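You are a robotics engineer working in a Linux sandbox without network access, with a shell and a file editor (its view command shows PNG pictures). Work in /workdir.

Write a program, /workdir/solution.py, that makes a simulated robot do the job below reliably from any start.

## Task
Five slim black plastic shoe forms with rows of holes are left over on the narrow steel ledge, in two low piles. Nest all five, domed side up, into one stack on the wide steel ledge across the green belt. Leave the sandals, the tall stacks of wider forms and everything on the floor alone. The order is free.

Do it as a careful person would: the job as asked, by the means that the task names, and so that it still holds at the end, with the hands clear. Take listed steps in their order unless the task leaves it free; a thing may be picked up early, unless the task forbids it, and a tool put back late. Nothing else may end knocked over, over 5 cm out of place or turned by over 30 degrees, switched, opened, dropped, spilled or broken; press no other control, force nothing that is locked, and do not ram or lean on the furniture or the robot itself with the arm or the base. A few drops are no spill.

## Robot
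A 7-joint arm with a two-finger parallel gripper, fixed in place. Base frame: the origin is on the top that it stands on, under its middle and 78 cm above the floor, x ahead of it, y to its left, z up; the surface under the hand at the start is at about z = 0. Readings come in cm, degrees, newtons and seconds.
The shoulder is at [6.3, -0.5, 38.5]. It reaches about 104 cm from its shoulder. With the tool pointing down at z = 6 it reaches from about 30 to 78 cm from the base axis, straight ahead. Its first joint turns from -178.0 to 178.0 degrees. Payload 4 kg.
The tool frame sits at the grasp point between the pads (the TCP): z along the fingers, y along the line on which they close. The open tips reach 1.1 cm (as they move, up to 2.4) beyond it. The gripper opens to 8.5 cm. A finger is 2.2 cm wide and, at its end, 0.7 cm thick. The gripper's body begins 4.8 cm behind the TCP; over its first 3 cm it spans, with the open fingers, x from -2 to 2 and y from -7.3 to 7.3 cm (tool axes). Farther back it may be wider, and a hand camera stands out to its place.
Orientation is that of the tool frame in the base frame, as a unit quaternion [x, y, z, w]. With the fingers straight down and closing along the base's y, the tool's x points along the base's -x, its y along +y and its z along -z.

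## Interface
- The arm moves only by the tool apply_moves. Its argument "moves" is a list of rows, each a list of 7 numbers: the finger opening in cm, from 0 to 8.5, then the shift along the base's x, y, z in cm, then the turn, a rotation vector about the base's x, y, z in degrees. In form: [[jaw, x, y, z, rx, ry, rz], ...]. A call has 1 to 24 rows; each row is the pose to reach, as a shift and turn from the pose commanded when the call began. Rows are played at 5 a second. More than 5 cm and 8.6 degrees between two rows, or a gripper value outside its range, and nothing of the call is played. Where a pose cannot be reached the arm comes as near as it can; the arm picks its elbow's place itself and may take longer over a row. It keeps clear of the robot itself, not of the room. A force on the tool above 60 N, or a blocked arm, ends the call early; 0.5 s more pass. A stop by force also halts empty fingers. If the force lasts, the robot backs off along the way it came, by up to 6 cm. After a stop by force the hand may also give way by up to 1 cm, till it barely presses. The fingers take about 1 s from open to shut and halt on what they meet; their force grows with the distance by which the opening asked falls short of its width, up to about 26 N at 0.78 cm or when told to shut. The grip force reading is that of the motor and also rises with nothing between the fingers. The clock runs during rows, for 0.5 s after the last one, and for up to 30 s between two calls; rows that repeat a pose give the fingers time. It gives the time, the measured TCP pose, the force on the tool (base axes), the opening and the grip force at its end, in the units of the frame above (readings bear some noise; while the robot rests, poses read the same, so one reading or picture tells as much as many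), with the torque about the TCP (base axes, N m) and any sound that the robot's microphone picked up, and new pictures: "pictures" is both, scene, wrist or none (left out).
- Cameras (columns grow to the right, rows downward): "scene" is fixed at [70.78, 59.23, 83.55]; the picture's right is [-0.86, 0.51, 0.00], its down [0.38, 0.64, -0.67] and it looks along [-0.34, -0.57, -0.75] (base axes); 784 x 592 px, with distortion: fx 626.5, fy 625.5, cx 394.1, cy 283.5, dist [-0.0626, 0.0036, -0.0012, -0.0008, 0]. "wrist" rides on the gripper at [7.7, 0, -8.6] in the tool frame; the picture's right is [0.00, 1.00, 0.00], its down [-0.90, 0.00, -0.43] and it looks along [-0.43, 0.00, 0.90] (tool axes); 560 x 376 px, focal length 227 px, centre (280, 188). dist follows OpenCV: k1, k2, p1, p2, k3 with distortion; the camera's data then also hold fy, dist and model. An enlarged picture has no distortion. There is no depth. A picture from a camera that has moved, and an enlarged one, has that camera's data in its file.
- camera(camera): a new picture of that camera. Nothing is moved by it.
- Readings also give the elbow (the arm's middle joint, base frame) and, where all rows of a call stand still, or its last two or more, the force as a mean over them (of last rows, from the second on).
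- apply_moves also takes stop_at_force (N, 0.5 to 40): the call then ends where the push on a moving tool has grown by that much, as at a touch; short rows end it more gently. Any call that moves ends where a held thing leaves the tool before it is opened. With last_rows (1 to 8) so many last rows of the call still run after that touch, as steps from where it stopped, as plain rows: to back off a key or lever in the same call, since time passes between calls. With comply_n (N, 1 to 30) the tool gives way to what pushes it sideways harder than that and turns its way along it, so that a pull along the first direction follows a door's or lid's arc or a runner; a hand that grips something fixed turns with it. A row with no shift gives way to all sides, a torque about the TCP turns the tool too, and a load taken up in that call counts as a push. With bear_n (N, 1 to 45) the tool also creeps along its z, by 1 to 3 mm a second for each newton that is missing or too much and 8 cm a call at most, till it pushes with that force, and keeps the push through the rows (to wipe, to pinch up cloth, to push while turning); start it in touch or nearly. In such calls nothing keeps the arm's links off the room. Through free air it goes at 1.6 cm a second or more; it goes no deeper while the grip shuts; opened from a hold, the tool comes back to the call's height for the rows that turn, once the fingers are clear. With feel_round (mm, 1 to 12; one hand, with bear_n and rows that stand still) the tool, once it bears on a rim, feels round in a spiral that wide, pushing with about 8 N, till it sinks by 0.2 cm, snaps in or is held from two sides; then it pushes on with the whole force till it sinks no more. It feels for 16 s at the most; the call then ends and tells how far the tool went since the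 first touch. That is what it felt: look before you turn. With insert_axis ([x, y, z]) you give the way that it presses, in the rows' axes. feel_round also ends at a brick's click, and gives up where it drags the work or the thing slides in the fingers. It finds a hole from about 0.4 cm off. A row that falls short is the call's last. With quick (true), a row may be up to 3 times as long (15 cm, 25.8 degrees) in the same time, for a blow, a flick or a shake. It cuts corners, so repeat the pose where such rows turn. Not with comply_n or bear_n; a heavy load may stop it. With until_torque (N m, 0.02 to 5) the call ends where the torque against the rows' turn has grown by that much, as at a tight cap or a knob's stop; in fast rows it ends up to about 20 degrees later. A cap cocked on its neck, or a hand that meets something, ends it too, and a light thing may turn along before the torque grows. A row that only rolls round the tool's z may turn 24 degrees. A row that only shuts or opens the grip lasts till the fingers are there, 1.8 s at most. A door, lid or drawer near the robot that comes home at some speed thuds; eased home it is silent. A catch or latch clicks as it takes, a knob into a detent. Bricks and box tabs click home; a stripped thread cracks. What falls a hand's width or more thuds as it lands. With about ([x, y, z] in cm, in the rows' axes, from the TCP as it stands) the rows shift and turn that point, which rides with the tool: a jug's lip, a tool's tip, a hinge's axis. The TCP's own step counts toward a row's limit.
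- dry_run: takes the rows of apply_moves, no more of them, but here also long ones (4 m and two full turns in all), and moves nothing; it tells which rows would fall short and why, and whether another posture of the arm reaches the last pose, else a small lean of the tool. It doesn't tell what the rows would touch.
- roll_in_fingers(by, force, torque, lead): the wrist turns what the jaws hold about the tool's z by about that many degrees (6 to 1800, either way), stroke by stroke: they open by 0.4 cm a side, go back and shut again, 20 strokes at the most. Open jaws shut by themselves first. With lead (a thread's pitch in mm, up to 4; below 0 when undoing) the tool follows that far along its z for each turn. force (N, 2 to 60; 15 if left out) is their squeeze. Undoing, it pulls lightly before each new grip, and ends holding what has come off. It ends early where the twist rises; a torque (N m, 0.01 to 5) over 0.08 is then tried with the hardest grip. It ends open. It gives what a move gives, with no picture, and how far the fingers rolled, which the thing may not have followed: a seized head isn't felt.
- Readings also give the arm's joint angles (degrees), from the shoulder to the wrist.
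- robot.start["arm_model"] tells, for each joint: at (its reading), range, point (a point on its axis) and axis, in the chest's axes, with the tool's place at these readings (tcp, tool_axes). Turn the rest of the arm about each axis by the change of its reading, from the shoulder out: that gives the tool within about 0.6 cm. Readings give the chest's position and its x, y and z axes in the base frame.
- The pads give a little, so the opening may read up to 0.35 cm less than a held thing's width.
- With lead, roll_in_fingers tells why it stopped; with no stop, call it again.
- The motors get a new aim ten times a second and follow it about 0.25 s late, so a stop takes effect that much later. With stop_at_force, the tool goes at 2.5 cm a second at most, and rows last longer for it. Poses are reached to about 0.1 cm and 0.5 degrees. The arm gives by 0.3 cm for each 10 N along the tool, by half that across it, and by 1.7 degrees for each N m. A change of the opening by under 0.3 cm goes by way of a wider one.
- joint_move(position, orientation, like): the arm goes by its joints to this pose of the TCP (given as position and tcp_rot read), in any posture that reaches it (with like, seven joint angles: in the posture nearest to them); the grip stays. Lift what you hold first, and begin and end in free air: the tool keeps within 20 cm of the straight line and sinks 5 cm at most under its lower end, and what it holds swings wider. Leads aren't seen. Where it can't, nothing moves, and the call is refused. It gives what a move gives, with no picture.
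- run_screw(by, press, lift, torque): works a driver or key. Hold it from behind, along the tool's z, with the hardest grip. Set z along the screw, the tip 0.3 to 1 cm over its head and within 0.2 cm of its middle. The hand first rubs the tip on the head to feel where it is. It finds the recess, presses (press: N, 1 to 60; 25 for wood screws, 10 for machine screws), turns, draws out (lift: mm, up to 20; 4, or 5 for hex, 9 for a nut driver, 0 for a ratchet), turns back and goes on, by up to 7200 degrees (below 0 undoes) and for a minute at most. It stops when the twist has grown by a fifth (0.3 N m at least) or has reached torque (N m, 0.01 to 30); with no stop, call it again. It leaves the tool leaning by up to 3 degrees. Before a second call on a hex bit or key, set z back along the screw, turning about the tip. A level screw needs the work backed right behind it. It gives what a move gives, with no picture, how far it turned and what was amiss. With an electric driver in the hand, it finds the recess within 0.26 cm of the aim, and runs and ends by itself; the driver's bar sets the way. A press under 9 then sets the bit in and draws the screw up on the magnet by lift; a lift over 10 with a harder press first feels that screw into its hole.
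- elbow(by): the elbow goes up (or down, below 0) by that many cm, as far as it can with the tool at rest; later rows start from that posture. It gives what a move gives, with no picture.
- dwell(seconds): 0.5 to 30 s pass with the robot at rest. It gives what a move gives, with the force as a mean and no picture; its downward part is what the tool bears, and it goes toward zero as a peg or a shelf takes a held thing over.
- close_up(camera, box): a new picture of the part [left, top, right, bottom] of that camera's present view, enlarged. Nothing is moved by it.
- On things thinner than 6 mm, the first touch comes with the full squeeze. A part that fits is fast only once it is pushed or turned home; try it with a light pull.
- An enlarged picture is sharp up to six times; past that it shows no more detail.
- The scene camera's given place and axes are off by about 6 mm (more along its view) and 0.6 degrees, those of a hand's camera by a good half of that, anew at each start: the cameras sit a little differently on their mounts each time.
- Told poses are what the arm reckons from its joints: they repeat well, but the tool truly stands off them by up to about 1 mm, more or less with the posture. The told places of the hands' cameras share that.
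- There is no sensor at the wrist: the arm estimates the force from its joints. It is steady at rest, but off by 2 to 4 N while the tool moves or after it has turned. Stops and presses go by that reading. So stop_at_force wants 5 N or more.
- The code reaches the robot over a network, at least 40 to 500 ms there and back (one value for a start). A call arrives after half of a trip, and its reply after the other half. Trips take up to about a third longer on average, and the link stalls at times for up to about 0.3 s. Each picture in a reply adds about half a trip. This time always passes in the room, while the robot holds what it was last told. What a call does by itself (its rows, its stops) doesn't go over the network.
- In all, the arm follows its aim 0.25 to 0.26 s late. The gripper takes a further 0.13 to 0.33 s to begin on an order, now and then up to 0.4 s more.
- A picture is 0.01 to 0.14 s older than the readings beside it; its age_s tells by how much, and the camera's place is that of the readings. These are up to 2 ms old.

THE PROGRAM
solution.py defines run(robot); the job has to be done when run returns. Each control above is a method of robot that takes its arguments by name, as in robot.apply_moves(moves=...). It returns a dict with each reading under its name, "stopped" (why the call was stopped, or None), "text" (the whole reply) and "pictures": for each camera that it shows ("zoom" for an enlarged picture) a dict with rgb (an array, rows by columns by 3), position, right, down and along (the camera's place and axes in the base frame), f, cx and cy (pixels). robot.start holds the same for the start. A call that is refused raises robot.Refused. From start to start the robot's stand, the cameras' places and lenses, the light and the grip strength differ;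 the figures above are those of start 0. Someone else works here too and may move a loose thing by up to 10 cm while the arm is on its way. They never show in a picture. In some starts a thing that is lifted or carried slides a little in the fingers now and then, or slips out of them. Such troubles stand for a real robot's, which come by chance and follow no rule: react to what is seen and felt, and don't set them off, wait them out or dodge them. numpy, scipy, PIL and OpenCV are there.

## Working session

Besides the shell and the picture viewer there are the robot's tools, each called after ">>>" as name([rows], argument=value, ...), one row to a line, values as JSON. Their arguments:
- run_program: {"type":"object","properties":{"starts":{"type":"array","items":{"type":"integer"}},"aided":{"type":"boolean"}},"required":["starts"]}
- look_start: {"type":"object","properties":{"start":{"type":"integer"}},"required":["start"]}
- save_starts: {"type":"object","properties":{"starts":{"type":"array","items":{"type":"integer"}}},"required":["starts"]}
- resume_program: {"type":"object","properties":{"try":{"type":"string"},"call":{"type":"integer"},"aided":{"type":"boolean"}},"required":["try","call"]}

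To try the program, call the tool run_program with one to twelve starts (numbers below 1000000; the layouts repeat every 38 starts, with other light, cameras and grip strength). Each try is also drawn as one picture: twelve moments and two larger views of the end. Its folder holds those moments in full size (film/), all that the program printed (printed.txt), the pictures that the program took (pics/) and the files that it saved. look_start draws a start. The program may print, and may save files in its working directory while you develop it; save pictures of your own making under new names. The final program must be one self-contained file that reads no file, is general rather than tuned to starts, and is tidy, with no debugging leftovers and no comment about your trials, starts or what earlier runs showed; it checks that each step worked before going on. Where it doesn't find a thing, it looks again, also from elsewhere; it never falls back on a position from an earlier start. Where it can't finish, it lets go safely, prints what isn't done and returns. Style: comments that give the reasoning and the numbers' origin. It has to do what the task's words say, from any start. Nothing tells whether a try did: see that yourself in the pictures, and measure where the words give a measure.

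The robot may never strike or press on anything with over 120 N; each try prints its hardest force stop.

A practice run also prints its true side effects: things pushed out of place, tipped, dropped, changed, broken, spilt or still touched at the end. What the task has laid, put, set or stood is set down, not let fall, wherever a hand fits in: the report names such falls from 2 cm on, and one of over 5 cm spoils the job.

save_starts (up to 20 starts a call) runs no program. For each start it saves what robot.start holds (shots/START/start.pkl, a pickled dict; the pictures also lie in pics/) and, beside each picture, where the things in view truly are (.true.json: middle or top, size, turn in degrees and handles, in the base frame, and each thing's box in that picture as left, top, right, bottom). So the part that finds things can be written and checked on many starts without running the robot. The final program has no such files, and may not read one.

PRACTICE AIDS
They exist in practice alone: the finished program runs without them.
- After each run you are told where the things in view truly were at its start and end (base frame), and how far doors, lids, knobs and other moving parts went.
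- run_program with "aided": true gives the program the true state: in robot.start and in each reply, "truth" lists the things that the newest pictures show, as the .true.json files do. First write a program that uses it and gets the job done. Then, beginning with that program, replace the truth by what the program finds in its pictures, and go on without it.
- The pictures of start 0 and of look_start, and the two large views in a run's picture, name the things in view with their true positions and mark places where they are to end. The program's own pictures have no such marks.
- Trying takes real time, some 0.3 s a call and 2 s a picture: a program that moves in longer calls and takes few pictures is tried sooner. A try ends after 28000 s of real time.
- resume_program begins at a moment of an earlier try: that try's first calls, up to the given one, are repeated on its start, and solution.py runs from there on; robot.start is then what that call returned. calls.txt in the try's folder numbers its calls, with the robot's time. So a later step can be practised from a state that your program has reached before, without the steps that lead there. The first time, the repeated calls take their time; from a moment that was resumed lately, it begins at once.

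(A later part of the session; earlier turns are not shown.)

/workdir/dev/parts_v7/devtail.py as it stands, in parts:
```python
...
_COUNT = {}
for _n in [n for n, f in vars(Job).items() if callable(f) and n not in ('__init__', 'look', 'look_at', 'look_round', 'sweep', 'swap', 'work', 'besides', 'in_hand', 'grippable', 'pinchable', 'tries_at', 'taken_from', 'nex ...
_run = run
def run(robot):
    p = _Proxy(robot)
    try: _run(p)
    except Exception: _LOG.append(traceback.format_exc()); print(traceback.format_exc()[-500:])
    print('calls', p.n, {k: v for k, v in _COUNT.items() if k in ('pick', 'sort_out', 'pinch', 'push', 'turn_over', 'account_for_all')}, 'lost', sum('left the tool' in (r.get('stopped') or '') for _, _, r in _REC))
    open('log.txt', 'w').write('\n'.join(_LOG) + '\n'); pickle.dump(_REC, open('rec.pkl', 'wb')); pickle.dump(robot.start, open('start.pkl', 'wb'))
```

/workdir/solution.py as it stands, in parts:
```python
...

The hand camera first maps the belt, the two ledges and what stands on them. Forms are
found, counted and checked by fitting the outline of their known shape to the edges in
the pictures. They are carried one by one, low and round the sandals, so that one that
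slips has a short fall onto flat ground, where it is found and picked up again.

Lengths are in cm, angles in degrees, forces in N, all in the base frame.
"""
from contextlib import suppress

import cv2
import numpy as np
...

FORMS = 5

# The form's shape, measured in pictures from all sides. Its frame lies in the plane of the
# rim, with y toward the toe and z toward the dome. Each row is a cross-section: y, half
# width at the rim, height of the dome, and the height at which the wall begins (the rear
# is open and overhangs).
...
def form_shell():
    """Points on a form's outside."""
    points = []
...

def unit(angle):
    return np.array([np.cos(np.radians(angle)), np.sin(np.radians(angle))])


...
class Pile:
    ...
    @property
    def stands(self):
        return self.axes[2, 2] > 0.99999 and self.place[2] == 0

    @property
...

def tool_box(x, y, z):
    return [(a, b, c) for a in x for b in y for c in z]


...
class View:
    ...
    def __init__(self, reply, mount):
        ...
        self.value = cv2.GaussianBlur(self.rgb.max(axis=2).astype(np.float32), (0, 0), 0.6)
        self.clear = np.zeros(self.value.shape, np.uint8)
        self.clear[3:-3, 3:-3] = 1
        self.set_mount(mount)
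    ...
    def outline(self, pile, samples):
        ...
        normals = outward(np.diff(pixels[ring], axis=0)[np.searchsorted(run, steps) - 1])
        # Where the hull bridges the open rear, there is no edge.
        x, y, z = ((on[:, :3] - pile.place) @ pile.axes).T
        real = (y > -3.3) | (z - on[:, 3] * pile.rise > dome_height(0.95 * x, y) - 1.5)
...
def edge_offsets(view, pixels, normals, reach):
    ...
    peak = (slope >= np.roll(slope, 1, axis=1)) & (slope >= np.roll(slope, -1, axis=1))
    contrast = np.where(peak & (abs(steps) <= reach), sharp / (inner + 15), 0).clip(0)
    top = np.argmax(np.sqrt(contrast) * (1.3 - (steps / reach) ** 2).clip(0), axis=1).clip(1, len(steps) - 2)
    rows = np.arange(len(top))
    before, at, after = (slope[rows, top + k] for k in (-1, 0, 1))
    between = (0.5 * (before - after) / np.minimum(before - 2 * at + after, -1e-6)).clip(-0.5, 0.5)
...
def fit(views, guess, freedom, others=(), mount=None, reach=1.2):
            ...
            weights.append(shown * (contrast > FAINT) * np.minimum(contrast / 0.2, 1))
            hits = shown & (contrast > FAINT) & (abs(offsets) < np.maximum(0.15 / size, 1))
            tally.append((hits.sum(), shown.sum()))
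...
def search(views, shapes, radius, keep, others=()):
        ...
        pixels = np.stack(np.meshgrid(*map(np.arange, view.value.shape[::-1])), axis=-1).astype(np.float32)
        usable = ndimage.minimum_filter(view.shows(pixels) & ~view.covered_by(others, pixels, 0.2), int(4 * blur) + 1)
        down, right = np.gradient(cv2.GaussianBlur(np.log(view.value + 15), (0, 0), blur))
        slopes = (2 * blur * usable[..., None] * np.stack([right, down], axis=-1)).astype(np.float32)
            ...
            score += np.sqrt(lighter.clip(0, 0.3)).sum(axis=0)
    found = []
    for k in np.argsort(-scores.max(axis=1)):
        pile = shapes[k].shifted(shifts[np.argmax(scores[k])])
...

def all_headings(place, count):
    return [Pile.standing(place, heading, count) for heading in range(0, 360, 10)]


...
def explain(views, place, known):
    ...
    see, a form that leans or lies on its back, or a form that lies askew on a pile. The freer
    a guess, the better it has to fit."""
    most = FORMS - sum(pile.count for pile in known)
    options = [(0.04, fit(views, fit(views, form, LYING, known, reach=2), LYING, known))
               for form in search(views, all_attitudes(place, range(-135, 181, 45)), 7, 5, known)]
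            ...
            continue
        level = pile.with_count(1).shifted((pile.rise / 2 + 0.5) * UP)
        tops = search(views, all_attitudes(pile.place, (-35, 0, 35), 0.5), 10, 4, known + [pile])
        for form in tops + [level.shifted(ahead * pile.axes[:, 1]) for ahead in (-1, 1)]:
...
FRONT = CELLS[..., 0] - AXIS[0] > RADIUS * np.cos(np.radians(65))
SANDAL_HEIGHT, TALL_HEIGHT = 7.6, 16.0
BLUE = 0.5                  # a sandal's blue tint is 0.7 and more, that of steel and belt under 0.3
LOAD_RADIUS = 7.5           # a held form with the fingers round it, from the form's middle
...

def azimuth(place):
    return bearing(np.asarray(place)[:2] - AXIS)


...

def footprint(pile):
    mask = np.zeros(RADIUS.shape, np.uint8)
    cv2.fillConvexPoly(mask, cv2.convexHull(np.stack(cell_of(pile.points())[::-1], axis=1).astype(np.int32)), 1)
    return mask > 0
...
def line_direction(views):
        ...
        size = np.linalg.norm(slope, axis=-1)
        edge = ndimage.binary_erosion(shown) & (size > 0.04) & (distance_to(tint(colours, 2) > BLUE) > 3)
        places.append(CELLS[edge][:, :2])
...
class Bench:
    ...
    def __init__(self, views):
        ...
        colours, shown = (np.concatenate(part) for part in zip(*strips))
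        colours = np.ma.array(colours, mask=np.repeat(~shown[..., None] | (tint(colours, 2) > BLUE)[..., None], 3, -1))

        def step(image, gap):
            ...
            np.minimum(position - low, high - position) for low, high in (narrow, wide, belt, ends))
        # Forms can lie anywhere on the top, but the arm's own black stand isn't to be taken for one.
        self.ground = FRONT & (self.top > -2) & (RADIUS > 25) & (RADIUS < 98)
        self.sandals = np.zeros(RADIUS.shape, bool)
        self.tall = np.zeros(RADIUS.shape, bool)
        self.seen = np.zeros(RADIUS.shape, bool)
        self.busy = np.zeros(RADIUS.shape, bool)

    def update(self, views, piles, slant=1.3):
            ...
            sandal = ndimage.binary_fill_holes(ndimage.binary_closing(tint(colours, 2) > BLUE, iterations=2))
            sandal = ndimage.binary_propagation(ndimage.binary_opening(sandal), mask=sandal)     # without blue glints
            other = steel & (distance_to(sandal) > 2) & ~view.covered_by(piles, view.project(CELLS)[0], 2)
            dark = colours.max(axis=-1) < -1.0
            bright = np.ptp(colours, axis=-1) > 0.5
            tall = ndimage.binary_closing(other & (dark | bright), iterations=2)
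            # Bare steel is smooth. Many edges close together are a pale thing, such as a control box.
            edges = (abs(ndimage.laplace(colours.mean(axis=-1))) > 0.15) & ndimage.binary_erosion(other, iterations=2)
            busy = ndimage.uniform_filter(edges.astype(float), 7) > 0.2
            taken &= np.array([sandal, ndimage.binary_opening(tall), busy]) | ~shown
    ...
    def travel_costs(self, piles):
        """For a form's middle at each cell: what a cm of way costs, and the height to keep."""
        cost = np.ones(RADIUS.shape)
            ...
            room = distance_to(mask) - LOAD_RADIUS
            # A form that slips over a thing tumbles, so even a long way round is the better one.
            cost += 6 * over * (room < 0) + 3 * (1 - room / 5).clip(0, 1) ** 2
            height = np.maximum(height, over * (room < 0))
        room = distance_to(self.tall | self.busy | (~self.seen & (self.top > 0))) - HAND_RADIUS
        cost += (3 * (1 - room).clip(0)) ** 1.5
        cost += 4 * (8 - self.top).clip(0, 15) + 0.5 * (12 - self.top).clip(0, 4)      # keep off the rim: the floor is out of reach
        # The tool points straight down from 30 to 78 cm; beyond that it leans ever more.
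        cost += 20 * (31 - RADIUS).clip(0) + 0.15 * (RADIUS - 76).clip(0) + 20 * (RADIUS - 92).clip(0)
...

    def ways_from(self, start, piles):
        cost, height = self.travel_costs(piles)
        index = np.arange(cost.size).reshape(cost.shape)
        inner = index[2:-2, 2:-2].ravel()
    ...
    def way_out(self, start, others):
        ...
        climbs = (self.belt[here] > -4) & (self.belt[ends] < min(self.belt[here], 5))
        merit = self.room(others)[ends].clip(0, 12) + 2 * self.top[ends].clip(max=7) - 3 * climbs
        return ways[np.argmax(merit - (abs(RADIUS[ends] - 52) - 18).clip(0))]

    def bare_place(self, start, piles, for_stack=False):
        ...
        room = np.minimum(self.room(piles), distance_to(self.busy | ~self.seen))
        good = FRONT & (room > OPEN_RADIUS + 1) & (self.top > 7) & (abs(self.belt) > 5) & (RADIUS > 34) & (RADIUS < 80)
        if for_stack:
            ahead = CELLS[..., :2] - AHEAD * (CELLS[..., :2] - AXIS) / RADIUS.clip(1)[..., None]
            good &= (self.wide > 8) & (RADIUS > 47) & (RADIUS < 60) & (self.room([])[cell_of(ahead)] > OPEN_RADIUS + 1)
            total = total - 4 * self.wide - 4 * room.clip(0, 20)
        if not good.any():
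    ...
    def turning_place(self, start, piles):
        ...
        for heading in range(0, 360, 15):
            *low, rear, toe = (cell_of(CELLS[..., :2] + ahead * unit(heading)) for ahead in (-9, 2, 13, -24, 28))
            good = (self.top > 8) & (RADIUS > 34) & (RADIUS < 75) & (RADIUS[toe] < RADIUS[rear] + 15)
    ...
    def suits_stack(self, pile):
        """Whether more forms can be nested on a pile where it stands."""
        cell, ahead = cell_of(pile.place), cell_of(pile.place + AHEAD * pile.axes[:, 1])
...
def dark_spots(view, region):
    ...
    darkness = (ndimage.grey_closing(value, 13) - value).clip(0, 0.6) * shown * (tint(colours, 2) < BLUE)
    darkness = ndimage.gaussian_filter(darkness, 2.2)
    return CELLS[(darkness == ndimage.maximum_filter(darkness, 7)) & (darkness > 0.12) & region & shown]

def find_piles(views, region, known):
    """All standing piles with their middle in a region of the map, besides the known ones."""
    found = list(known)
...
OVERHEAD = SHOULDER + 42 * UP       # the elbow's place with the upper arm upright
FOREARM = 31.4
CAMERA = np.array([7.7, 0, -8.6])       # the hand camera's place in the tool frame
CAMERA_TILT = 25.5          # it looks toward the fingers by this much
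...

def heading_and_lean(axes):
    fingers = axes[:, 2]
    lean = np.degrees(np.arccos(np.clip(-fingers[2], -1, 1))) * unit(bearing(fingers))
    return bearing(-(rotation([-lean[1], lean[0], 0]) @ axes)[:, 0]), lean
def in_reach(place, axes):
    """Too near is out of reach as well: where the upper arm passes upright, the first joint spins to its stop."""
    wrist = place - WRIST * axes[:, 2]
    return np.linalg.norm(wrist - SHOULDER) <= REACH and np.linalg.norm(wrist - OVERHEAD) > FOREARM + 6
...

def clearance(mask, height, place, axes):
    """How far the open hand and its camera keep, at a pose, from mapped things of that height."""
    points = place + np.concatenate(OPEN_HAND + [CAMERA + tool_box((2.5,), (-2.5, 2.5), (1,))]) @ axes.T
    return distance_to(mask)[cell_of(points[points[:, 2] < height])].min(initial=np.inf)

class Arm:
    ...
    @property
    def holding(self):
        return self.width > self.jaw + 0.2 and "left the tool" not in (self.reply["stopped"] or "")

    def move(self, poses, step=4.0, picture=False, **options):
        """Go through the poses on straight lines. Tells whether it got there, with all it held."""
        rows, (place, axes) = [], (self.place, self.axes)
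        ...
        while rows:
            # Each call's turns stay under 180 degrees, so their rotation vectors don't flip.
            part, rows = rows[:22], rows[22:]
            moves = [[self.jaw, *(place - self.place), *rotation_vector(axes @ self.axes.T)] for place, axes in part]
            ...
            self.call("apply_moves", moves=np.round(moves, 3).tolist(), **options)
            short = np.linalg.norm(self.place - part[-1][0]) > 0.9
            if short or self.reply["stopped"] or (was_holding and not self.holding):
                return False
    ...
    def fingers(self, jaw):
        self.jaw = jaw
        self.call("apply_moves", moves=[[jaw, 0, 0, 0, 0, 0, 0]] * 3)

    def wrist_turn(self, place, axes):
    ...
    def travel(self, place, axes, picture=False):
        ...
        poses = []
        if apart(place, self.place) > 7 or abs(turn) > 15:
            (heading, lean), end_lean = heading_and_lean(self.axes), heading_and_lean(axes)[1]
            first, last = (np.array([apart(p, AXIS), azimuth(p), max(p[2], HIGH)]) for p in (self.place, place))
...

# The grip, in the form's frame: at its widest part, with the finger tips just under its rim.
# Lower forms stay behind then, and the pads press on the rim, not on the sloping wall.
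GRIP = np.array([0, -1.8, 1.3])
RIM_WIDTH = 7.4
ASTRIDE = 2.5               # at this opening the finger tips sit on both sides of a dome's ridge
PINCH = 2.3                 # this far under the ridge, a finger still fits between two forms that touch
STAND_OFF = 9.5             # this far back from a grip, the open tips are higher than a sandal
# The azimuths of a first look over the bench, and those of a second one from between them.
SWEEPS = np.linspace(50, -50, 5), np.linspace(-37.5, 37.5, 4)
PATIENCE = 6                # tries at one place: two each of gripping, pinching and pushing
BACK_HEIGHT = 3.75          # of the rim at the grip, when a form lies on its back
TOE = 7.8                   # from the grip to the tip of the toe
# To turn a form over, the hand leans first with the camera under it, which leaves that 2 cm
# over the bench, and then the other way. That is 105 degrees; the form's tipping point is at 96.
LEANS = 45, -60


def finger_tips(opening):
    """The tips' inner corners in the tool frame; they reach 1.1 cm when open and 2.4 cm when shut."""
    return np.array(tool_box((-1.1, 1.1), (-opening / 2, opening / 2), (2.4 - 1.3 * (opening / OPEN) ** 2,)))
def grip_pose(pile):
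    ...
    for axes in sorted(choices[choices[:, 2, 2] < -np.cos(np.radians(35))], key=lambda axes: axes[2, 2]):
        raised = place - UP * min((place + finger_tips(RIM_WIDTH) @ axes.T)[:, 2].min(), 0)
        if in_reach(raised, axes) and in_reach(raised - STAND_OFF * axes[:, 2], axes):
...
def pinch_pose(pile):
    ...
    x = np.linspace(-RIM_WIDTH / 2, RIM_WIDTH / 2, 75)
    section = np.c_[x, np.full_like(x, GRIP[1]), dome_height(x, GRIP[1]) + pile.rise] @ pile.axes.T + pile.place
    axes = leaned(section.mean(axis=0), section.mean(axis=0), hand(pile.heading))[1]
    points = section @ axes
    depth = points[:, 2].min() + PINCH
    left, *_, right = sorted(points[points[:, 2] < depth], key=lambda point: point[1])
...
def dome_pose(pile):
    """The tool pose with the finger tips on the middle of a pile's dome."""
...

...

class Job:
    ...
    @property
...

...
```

```bash
cd /workdir/dev; cat > /tmp/e3.py <<'E'
exec(open('/tmp/ed.py').read())
p1, p2, p3, p4, p5 = (f'/workdir/dev/parts/p{k}.py' for k in (1, 2, 3, 4, 5))

# ---- p1
between(p1, 'The hand camera first maps', 'Lengths are in cm', '''The hand camera first maps the belt, the two ledges and what stands on them. Forms are
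found, counted and checked by fitting the outline of their known shape to the edges in
the pictures; a touch on the dome confirms each count. They are gripped by the rim and
carried one by one, low and round the sandals, so that one that slips has a short fall
onto flat ground. One that lies askew, hemmed in or on its back is first pinched or
pushed to a bare place, and there turned over if need be.

''')
sub(p1, "FORMS = 5\n\n# The form's shape", "FORMS = 5\n\n# ---------------------------------------------------------------- the forms\n\n# The form's shape")
sub(p1, '''    """Points on a form's outside."""''', '''    """Points on a form's outside, closer together where the wall bends into the dome."""''')
sub(p1, '''def unit(angle):
''', '''def unit(angle):
    """The level unit vector with that bearing."""
''')
sub(p1, '''    def stands(self):
''', '''    def stands(self):
        """Whether it was taken to stand flat on the bench, as standing() makes it."""
''')

# ---- p2
sub(p2, '''def tool_box(x, y, z):
''', '''def tool_box(x, y, z):
    """The corners of a box."""
''')
sub(p2, '''        self.clear = np.zeros(self.value.shape, np.uint8)
''', '''        # The fingers are as black as the forms, so they are masked, with 10 px to spare.
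        self.clear = np.zeros(self.value.shape, np.uint8)
''')
sub(p2, '''        # Where the hull bridges the open rear, there is no edge.
''', '''        # Where the hull bridges the open rear (behind y = -3.3, and well under the dome), there is no edge.
''')
sub(p2, '''    contrast = np.where(peak''', '''    # Relative to the dark side, so that the light doesn't matter; 15 grey levels keep grain from counting.
    contrast = np.where(peak''')
sub(p2, '''    rows = np.arange(len(top))
''', '''    # A parabola through the peak places it between the samples.
    rows = np.arange(len(top))
''')
sub(p2, '''            hits = shown''', '''            # A hit is within 0.15 cm, which is how well the shape is known, or within a pixel.
            hits = shown''')
sub(p2, '''    found = []
    for k in np.argsort''', '''    # Guesses within 1.5 cm of each other would end in the same fit.
    found = []
    for k in np.argsort''')
sub(p2, '''        usable = ndimage.minimum_filter(view.shows(pixels) & ~view.covered_by(others, pixels, 0.2), int(4 * blur) + 1)
''', '''        usable = view.shows(pixels) & ~view.covered_by(others, pixels, 0.2)
        usable = ndimage.minimum_filter(usable, int(4 * blur) + 1)
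''')
sub(p2, '''def all_headings(place, count):
''', '''def all_headings(place, count):
    """Standing piles at every 10 degrees: the nearest one's ends are off by 0.5 cm at most."""
''')
sub(p2, '''    a guess, the better it has to fit."""
    most = FORMS - sum(pile.count for pile in known)
''', '''    a guess, the better it has to fit: each option has a handicap on its support."""
    most = FORMS - sum(pile.count for pile in known)
    # One form alone, in any attitude.
''')
sub(p2, '''        level = pile.with_count(1).shifted((pile.rise / 2 + 0.5) * UP)
''', '''        # A form on that pile: hanging off either side, or level but 1 cm ahead or behind. The two hide
        # each other, so they are fitted in turn.
        level = pile.with_count(1).shifted((pile.rise / 2 + 0.5) * UP)
''')

# ---- p3
sub(p3, 'SANDAL_HEIGHT, TALL_HEIGHT = 7.6, 16.0\n', 'SANDAL_HEIGHT, TALL_HEIGHT = 7.6, 16.0      # measured, the second on the tall stacks of wider forms\n')
sub(p3, '''def azimuth(place):
''', '''def azimuth(place):
    """A place's bearing from the arm's axis."""
''')
sub(p3, '''def footprint(pile):
''', '''def footprint(pile):
    """The cells that a pile covers."""
''')
sub(p3, '''        edge = ndimage.binary_erosion(shown) & (size > 0.04) &''', '''        # An edge changes the brightness by over 4 % a cm; the sandals' stripes don't count.
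        edge = ndimage.binary_erosion(shown) & (size > 0.04) &''')
sub(p3, '''        colours = np.ma.array(colours, mask=np.repeat(~shown[..., None] | (tint(colours, 2) > BLUE)[..., None], 3, -1))
''', '''        hidden = ~shown | (tint(colours, 2) > BLUE)
        colours = np.ma.array(colours, mask=np.repeat(hidden[..., None], 3, axis=-1))
''')
sub(p3, '''        # Forms can lie anywhere on the top, but the arm's own black stand isn't to be taken for one.
''', '''        # Forms can lie anywhere on the top that is in reach, but the arm's own black stand isn't one.
''')
sub(p3, '''        self.sandals = np.zeros(RADIUS.shape, bool)
        self.tall = np.zeros(RADIUS.shape, bool)
        self.seen = np.zeros(RADIUS.shape, bool)
        self.busy = np.zeros(RADIUS.shape, bool)
''', '''        # Cells with sandals, with tall things and with pale things, and those that some view has shown.
        self.sandals, self.tall, self.busy, self.seen = np.zeros((4,) + RADIUS.shape, bool)
''')
sub(p3, '''            sandal = ndimage.binary_propagation(ndimage.binary_opening(sandal), mask=sandal)     # without blue glints
''', '''            sandal = ndimage.binary_propagation(ndimage.binary_opening(sandal), mask=sandal)    # less blue glints
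''')
sub(p3, '''            dark = colours.max(axis=-1) < -1.0
            bright = np.ptp(colours, axis=-1) > 0.5
            tall = ndimage.binary_closing(other & (dark | bright), iterations=2)
''', '''            # Whatever else is on the steel counts as tall if it has about a third of its brightness
            # or less, or one channel 1.6 times as bright as another.
            dark, coloured = colours.max(axis=-1) < -1.0, np.ptp(colours, axis=-1) > 0.5
            tall = ndimage.binary_closing(other & (dark | coloured), iterations=2)
''')
sub(p3, '''            edges = (abs(ndimage.laplace(colours.mean(axis=-1))) > 0.15) & ndimage.binary_erosion(other, iterations=2)
''', '''            edges = abs(ndimage.laplace(colours.mean(axis=-1))) > 0.15
            edges &= ndimage.binary_erosion(other, iterations=2)
''')
sub(p3, '''        """For a form's middle at each cell: what a cm of way costs, and the height to keep."""''',
 '''        """For a form's middle at each cell: what a cm of way costs, as cm of free way, and the
        height to keep. That is 1 to 1.5 cm over a thing, for the form may sag in the grip."""''')
sub(p3, '''            # A form that slips over a thing tumbles, so even a long way round is the better one.
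''', '''            # A form that slips over a thing tumbles, the worse the higher, so even a long way round
            # is the better one. Where there is room, the way keeps 5 cm more.
''')
sub(p3, '''        room = distance_to(self.tall | self.busy''', '''        # Tall and unknown things can't be passed over at all.
        room = distance_to(self.tall | self.busy''')
sub(p3, '''        cost += 4 * (8 - self.top).clip(0, 15) + 0.5 * (12 - self.top).clip(0, 4)      # keep off the rim: the floor is out of reach
''', '''        # Keep a form's length off the bench's rim: the floor is out of reach.
        cost += 4 * (8 - self.top).clip(0, 15) + 0.5 * (12 - self.top).clip(0, 4)
''')
sub(p3, '''    def ways_from(self, start, piles):
''', '''    def ways_from(self, start, piles):
        """For each cell: the cost of the cheapest way there, the cell before it, and the height to keep."""
''')
sub(p3, '''        merit = self.room(others)[ends].clip(0, 12) + 2 * self.top[ends].clip(max=7) - 3 * climbs
        return ways[np.argmax(merit - (abs(RADIUS[ends] - 52) - 18).clip(0))]
''', '''        merit = self.room(others)[ends].clip(0, OPEN_RADIUS + 1) + 2 * self.top[ends].clip(max=7) - 3 * climbs
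        # From 34 to 70 cm out, the hand takes a form with any heading.
        return ways[np.argmax(merit - (34 - RADIUS[ends]).clip(0) - (RADIUS[ends] - 70).clip(0))]
''')
sub(p3, '''        good = FRONT & (room > OPEN_RADIUS + 1) & (self.top > 7) & (abs(self.belt) > 5) & (RADIUS > 34) & (RADIUS < 80)
''', '''        # The whole form is on the bench, and not across the step at the belt's edge.
        good = FRONT & (self.top > 7) & (abs(self.belt) > 5) & (RADIUS > 34) & (RADIUS < 80)
        good &= room > OPEN_RADIUS + 1
''')
sub(p3, '''            good &= (self.wide > 8) & (RADIUS > 47) & (RADIUS < 60) & (self.room([])[cell_of(ahead)] > OPEN_RADIUS + 1)
''', '''            # From 47 to 60 cm out the hand points straight down both at the stack and ahead of it.
            good &= (self.wide > 8) & (RADIUS > 47) & (RADIUS < 60)
            good &= self.room([])[cell_of(ahead)] > OPEN_RADIUS + 1
''')
sub(p3, '''            *low, rear, toe = (''', '''            # Places along the heading: three that the low hand sweeps, and the wrist's two.
            *low, rear, toe = (''')
sub(p3, '''        """Whether more forms can be nested on a pile where it stands."""''',
 '''        """Whether more forms can be nested on a pile where it stands: wholly on the wide ledge,
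        with its toe toward the arm, and with reach and room for the hand ahead of it."""''')
sub(p3, '''    darkness = ndimage.gaussian_filter(darkness, 2.2)
''', '''    darkness = ndimage.gaussian_filter(darkness, 2.2)       # over about a form's width
''')
sub(p3, '''    """All standing piles with their middle in a region of the map, besides the known ones."""''',
 '''    """All standing piles with their middle in a region of the map, besides the known ones. These
    are guesses from single views, so a little less is asked of them; two are at least 5 cm apart."""''')

# ---- p4
sub(p4, '''FOREARM = 31.4
''', '''FOREARM = 31.4              # from the elbow to the wrist's centre
''')
sub(p4, '''    points = place + np.concatenate(OPEN_HAND + [CAMERA + tool_box((2.5,), (-2.5, 2.5), (1,))]) @ axes.T
''', '''    housing = CAMERA + tool_box((2.5,), (-2.5, 2.5), (1,))      # its outer, lower edge
    points = place + np.concatenate(OPEN_HAND + [housing]) @ axes.T
''')
sub(p4, '''def heading_and_lean(axes):
''', '''def heading_and_lean(axes):
    """The reverse of hand()."""
''')
sub(p4, '''    """Too near is out of reach as well: where the upper arm passes upright, the first joint spins to its stop."""
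''', '''    """Whether the arm takes a pose with ease. Too near is bad as well: where the upper arm passes
    upright, the first joint spins to its stop. 6 cm more than the forearm keep it 8 degrees off."""
''')
sub(p4, '''    def holding(self):
''', '''    def holding(self):
        """Whether something keeps the fingers apart; empty ones reach their aim within 0.1 cm."""
''')
sub(p4, '''        """Go through the poses on straight lines. Tells whether it got there, with all it held."""''',
 '''        """Go through the poses on straight lines, in rows within the limits of 5 cm and 8.6 degrees.
        Tells whether it got there, with all it held."""''')
sub(p4, '''            # Each call's turns stay under 180 degrees, so their rotation vectors don't flip.
''', '''            # 22 rows turn by under 180 degrees, so their rotation vectors don't flip.
''')
sub(p4, '''            short = np.linalg.norm(self.place - part[-1][0]) > 0.9
''', '''            short = np.linalg.norm(self.place - part[-1][0]) > 0.9      # more than the arm's lag and give
''')
sub(p4, '''        self.jaw = jaw
        self.call("apply_moves", moves=[[jaw, 0, 0, 0, 0, 0, 0]] * 3)
''', '''        self.jaw = jaw
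        self.call("apply_moves", moves=[[jaw, 0, 0, 0, 0, 0, 0]] * 3)       # the gripper starts late
''')
sub(p4, '''        if apart(place, self.place) > 7 or abs(turn) > 15:
''', '''        if apart(place, self.place) > 7 or abs(turn) > 15:      # a small correction goes the straight way
''')

# ---- p5
between(p5, '# The grip, in the form', 'def finger_tips', '''# The grip, in the form's frame: at its widest part, with the finger tips just under its rim.
# Lower forms stay behind then, and the pads press on the rim, not on the sloping wall.
GRIP = np.array([0, -1.8, 1.3])
RIM_WIDTH = 7.4             # at the grip
TOE = 7.8                   # from the grip to the tip of the toe
BACK_HEIGHT = 3.75          # of the rim at the grip, when a form lies on its back
TIP_GROWTH = 0.35           # gripping tips reach this much farther than open ones
ASTRIDE = 2.5               # at this opening the finger tips sit on both sides of a dome's ridge
PINCH = 2.3                 # this far under the ridge, a finger still fits between two forms that touch
STAND_OFF = 9.5             # this far back from a grip, the open tips are higher than a sandal
# To turn a form over, the hand leans first with the camera under it, which leaves that 2 cm
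# over the bench, and then the other way. That is 105 degrees; the form's tipping point is at 96.
LEANS = 45, -60
# The azimuths of a first look over the bench, and those of a second one from between them.
SWEEPS = np.linspace(50, -50, 5), np.linspace(-37.5, 37.5, 4)
PATIENCE = 6                # tries at one place: two each of gripping, pinching and pushing


''')
sub(p5, '''        raised = place - UP * min(''', '''        # No tip goes under the bench's top.
        raised = place - UP * min(''')
sub(p5, '''    section = np.c_[x, np.full_like(x, GRIP[1]), dome_height(x, GRIP[1]) + pile.rise] @ pile.axes.T + pile.place
    axes = leaned(section.mean(axis=0), section.mean(axis=0), hand(pile.heading))[1]
    points = section @ axes
''', '''    section = np.c_[x, np.full_like(x, GRIP[1]), dome_height(x, GRIP[1]) + pile.rise] @ pile.axes.T + pile.place
    axes = leaned(section.mean(axis=0), section.mean(axis=0), hand(pile.heading))[1]
    points = section @ axes     # the cross-section at the grip, in the tool's axes
''')
sub(p5, '''    top = np.r_[pile.middle[:2], pile.points()[:, 2].max() - 1.1]      # the ridge is that much lower than at the rear
''', '''    top = np.r_[pile.middle[:2], pile.points()[:, 2].max() - 1.1]       # by SECTIONS, the rear is that much higher
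''')
sub(p5, '''class Job:
    def __init__''', '''class Job:
    """What is known of the bench and the forms, and the steps that get the forms nested."""

    def __init__''')
sub(p5, '''        self.tries = []  ''', '''        self.counted = None     # the pile that was last counted by touch
        self.tries = []  ''')
sub(p5, "# where the hand has tried in vain since it last nested a form", "# where the hand has tried in vain since it last delivered a form")
sub(p5, '''    def stack(self):
''', '''    def stack(self):
        """The pile that the others are nested on, if there is one yet."""
''')
sub(p5, '''        return len(self.piles) == 1 and not self.missing and self.bench.wide[cell_of(self.piles[0].points())].min() > 0
''', '''        return (len(self.piles) == 1 and not self.missing
                and self.bench.wide[cell_of(self.piles[0].points())].min() > 0)
''')
sub(p5, '''        return sum(apart(pile.middle, place) < 4 for place in self.tries)
''', '''        return sum(apart(pile.middle, place) < 4 for place in self.tries)       # a push that works goes farther
''')
sub(p5, '''            # The room that the open fingers sweep on their way down, with 0.3 cm to spare.
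''', '''            # The room that the fingers of OPEN_HAND sweep on their way down, with about 0.3 cm to spare.
''')
sub(p5, '''        return min(clearance(self.bench.sandals, SANDAL_HEIGHT, *pose), clearance(self.bench.tall, TALL_HEIGHT, *pose)) > 1

    def pinchable(self, pile):
        """A pinch stays above sandals and other forms, but both fingers have to be about level."""
        place, axes, _ = pinch_pose(pile)
        return (abs(axes[2, 1]) < np.sin(np.radians(15)) and axes[2, 2] < -np.cos(np.radians(35))
                and clearance(self.bench.tall, TALL_HEIGHT, place, axes) > 1)
''', '''        return clear_of(self.bench.sandals, SANDAL_HEIGHT, *pose) and clear_of(self.bench.tall, TALL_HEIGHT, *pose)

    def pinchable(self, pile):
        """In a pinch the hand stays above sandals and other forms, but its two fingers have to be
        about level: at 15 degrees one is 1.5 cm higher, which leaves it 0.8 cm of the wall."""
        place, axes, _ = pinch_pose(pile)
        return (abs(axes[2, 1]) < np.sin(np.radians(15)) and axes[2, 2] < -np.cos(np.radians(35))
                and clear_of(self.bench.tall, TALL_HEIGHT, place, axes))
''')
sub(p4, '''def clearance(mask, height, place, axes):
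    """How far the open hand and its camera keep, at a pose, from mapped things of that height."""''',
 '''def clear_of(mask, height, place, axes):
    """Whether the open hand and its camera keep, at a pose, over a cell away from mapped things of that height."""''')
sub(p4, 'return distance_to(mask)[cell_of(points[points[:, 2] < height])].min(initial=np.inf)', 'return (distance_to(mask)[cell_of(points[points[:, 2] < height])] > 1).all()')
sub(p5, '''        target = np.r_[target[:2], 2.0]
''', '''        target = np.r_[target[:2], 2.0]     # half a form's height
''')
sub(p5, '''        """Views from high up, in turn from nearer and from farther out."""
        rings = ((50, 15), (66, 25))
        return [self.look(np.r_[AXIS + radius * unit(angle), 48], hand(angle + 180, lean * unit(angle)))
                for k, angle in enumerate(azimuths) for radius, lean in [rings[k % 2]]]
''', '''        """Views from 48 cm up, in turn from nearer and from farther out; together they cover the
        arm's reach. The hand leans outward, so that the camera looks about straight down."""
        return [self.look(np.r_[AXIS + radius * unit(angle), 48], hand(angle + 180, lean * unit(angle)))
                for angle, (radius, lean) in zip(azimuths, cycle([(50, 15), (66, 25)]))]
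''')
sub(p1, 'from contextlib import suppress\n', 'from contextlib import suppress\nfrom itertools import cycle\n')
sub(p5, '''"""Map the bench, find the piles, and choose the stack's place."""
        side = np.sign(azimuth(self.arm.place)) or 1
''', '''"""Map the bench and find the two piles, from more places if the first views don't show both."""
        side = np.sign(azimuth(self.arm.place)) or 1        # begin where the hand is
''')
sub(p5, '"no slim form is seen on the narrow ledge"', '"no slim form is seen on a narrow ledge beside a green belt"')
sub(p5, '''        """Find out anew what lies round a place."""''', '''        """Find out anew what lies round a place. The views show 18 cm round it well, so piles
        within 14 cm are forgotten: they are found again even if they were shoved a little."""''')
sub(p5, '''        spots = [guess.middle * [1, 1, 0] for guess in guesses if all(apart(guess.place, pile.place) > 2 for pile in self.piles)]
''', '''        # Forms that are still missing may be where a guess didn't hold up, or at the nearest dark spots.
        spots = [guess.middle * [1, 1, 0] for guess in guesses
                 if all(apart(guess.place, pile.place) > 2 for pile in self.piles)]
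''')
sub(p5, '''        """The forms don't add up. Count the piles by touch, then look over the bench from two sets
        of places, and at last closely at each dark thing near where the hand was at work."""''',
'''        """Count the piles by touch. While forms are missing then, look over the bench from two sets
        of places, and at last closely at each dark thing within 30 cm of where the hand was at work."""''')
sub(p5, '''                seen = find_standing(view, pile.place, 12, pile.count, freedom)
''', '''                seen = find_standing(view, pile.place, 12, pile.count, freedom)     # things get moved by 10 cm
''')
sub(p5, '''            if self.swap(pile, seen).offset_from(pile) < 0.7:
''', '''            # From right above, a wrong count doesn't shift the fit; 0.7 cm off is still near enough for that.
            if self.swap(pile, seen).offset_from(pile) < 0.7:
''')
sub(p5, '''        arm.move([(place + (FORMS * PITCH - pile.rise) * UP, axes)])
''', '''        # From over the highest pile there can be, down to 0.4 cm over the bench.
        arm.move([(place + (FORMS * PITCH - pile.rise) * UP, axes)])
''')
sub(p5, '''        """Take the hand up and away from what it touches, and only then open it wide."""''',
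        '''        """Draw the hand back by a form's height, and only then open it wide."""''')
sub(p5, '''        # Far out the hand leans so much that it would shove the pile toward the bench's rim.
''', '''        # Far out, a hand that leans by over 25 degrees would shove the pile toward the bench's rim.
''')
sub(p5, '''        return self.close_look(self.swap(pile, pile.with_count(felt.count)), STANDING)
''', '''        self.counted = self.close_look(self.swap(pile, pile.with_count(felt.count)), STANDING)
        return self.counted
''')
between(p5, '        # The tips go in low', '        arm.travel(first[0]', '''        # The tips go in low, their half width behind the first wall in their way. In a form that lies
        # on its back, that may be the far one.
        height = max(pile.middle[2] - 1, 0.7)
        along, aside = np.array([way, np.cross(UP, way)]) @ (points - pile.middle).T
        wall = along[(abs(aside) < 1.6) & (points[:, 2] > height)].min(initial=SECTIONS[0][0])
        tips = [np.r_[pile.middle[:2], height] + run * way for run in (wall - 1.3, wall + PUSH)]
        for side in (180, 135, 225, 90, 270):       # shut fingers push with any side
            axes = hand(azimuth(pile.middle) + side)
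            first, last = (leaned(tip, tip + finger_tips(0)[0, 2] * UP, axes) for tip in tips)
            if all(clear_of(self.bench.tall, TALL_HEIGHT, *pose) for pose in (first, last)):
                break
        else:
            raise Unfinished("a form lies too near a tall stack")
''')
sub(p5, '''            arm.rise(0.3)       # the arm gives by 0.3 cm for each 10 N
        arm.move([(last[0] + arm.place - first[0], last[1])], step=0.7, stop_at_force=15)
''', '''            arm.rise(0.3)       # the arm gives by 0.3 cm for each 10 N
        # A form slides with far less than 15 N; more means that it is stuck.
        arm.move([(last[0] + arm.place - first[0], last[1])], step=0.7, stop_at_force=15)
''')
sub(p5, '''        arm.fingers(min(width + 1.3, OPEN))
        if arm.feel(place, step=0.5):
            if np.linalg.norm(arm.place - place) > PINCH - 0.8:
                return None
            arm.rise(0.35)
''', '''        arm.fingers(min(width + 1.3, OPEN))     # as much play as the gap to a touching form leaves
        if arm.feel(place, step=0.5):
            if np.linalg.norm(arm.place - place) > PINCH - 0.8:     # the dome's top 0.8 cm are too flat to hold
                return None
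            arm.rise(TIP_GROWTH)
''')
sub(p5, '''        """Grip a pile's top form. Returns''', '''        """Grip a pile's top form by its rim. Returns''')
sub(p5, '''            arm.rise(0.35)      # open tips reach 0.35 cm less far than gripping ones
''', '''            arm.rise(TIP_GROWTH)
''')
sub(p5, '''            arm.feel(place - 1.4 * UP, step=0.15)       # the belt lies lower than the ledges
            arm.rise(0.35)
''', '''            arm.feel(place - 1.4 * UP, step=0.15)       # feel for the ground: the belt lies lower than the ledges
            arm.rise(TIP_GROWTH)
''')
sub(p5, '''        first = arm.reply["joint angles"][6]
''', '''        # How far the toe points away from the arm at first and at last; the last joint tells which way round.
        first = arm.reply["joint angles"][6]
''')
sub(p5, '''        poses = [(arm.place + UP * max(way''', '''        # Straight up first, then along the way with the form's lowest point at the way's height.
        poses = [(arm.place + UP * max(way''')
sub(p5, '''        grip = grip * [1, 1, 0] + (TOE + 1.5) * UP
''', '''        grip = grip * [1, 1, 0] + (TOE + 1.5) * UP      # the toe swings through under the grip
''')
sub(p5, '''            grip = arm.place + 0.5 * arm.axes[:, 2]
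''', '''            # The grip circles round the toe, down to 2 cm, which the hand's body still allows.
            grip = arm.place + 0.5 * arm.axes[:, 2]
''')
sub(p5, '''        """Whether the last picture shows the held form and the stack's toe where they should be."""''',
'''        """Whether the last picture shows the held form and the stack's toe where they should be:
        the sloping walls make up for errors of under 1 cm. Of the stack, only a short arc is in sight."""''')
sub(p5, '''        # After two fresh grips in vain it is the picture that is poor; the result is checked anyway.
''', '''        # If two fresh grips don't help, it is the picture that is poor; the result is checked anyway.
''')
sub(p5, '''        arm.fingers(min(arm.width + 1.5, OPEN))
''', '''        arm.fingers(min(arm.width + 1.5, OPEN))     # no wider than it takes to come free
''')
sub(p5, '''        self.bench.update(views, self.piles + [before], slant=0.6)
        if tries >= 2 or not self.grippable(pile):
''', '''        self.bench.update(views, self.piles + [before], slant=0.6)      # single views, so only their steep part
        # Where the rim can't be gripped, pinching and pushing take turns.
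        if tries >= 2 or not self.grippable(pile):
''')
sub(p5, '''        if self.bench.room(self.piles)[cell_of(goal.place)] < LOAD_RADIUS:      # something lies in front of the stack
''', '''        # While something lies in front of the stack, the form waits nearby.
        if self.bench.room(self.piles)[cell_of(goal.place)] < LOAD_RADIUS:
''')
sub(p5, '''            goal = self.bench.bare_place(loose[0].place, [pile for pile in self.piles if pile.count > 1], for_stack=True)
''', '''            piles = [pile for pile in self.piles if pile.count > 1]     # a single form may be just where it belongs
            goal = self.bench.bare_place(loose[0].place, piles, for_stack=True)
''')
sub(p5, '''        # What lies askew may cover a pile, so it comes first; what is hemmed in may get free by itself.
''', '''        # What lies askew may cover a pile, so it comes first. What is hemmed in, or has resisted four
        # tries, waits till its neighbours are gone. Of the rest the nearest goes first, which clears the way.
''')
between(p5, '    def work(self):', 'def run(robot)', '''    def work(self):
        """Move forms till all are nested, or till no try is left."""
        self.survey()
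        unfound = 0
        for _ in range(12 * FORMS):     # a form takes one round, and a mishap two or three more
            unsure = self.missing not in (0, unfound) or (self.done and self.piles[0] is not self.counted)
            # A form that lies askew hides what is under it, so it is cleared away before any count.
            if unsure and self.tidy:
                self.account_for_all()
                unfound = self.missing
            loose = [pile for pile in self.besides(self.stack) if self.tries_at(pile) < PATIENCE]
            if self.done or not loose:
                return
            pile, goal, stack = self.next_move(loose)
            try:
                self.move_one(pile, goal, stack)
            except Unfinished as reason:
                print("A step was broken off:", reason)
                self.tries.append(pile.middle)
                self.let_go()

    def report(self):
        if self.done:
            return f"Done: all {FORMS} forms are nested on the wide ledge."
        stack = self.stack if self.piles else None
        places = [pile.middle[:2].round().tolist() for pile in self.besides(stack)]
        return (f"Not done: {stack.count if stack else 0} of {FORMS} forms are nested on the wide ledge, "
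                f"{max(self.missing, 0)} can't be found, and others are left at: {places or 'none'}.")


''')
s = open(p5).read(); s = s[:s.index('def run(robot)')] + '''def run(robot):
    job = Job(robot)
    try:
        job.work()
    except Exception as reason:     # whatever went wrong, the hand has to let go and get clear
        print("Stopped:", reason)
    with suppress(Unfinished):
        job.let_go()
    print(job.report())
'''; open(p5, 'w').write(s)
E
python3 /tmp/e3.py; sed -i "s/'taken_from', /'taken_from', 'report', /" parts/devtail.py; ./build.sh final; awk 'length>120{print FNR": "length": "$0}' ../solution.py; grep -n "clearance" ../solution.py; cd ..; python3 -c "import solution"
```

```text
1363 /workdir/solution.py
411:LOW = 2.5                   # a carried form's clearance: enough for it to slide and tip a little in the grip
```

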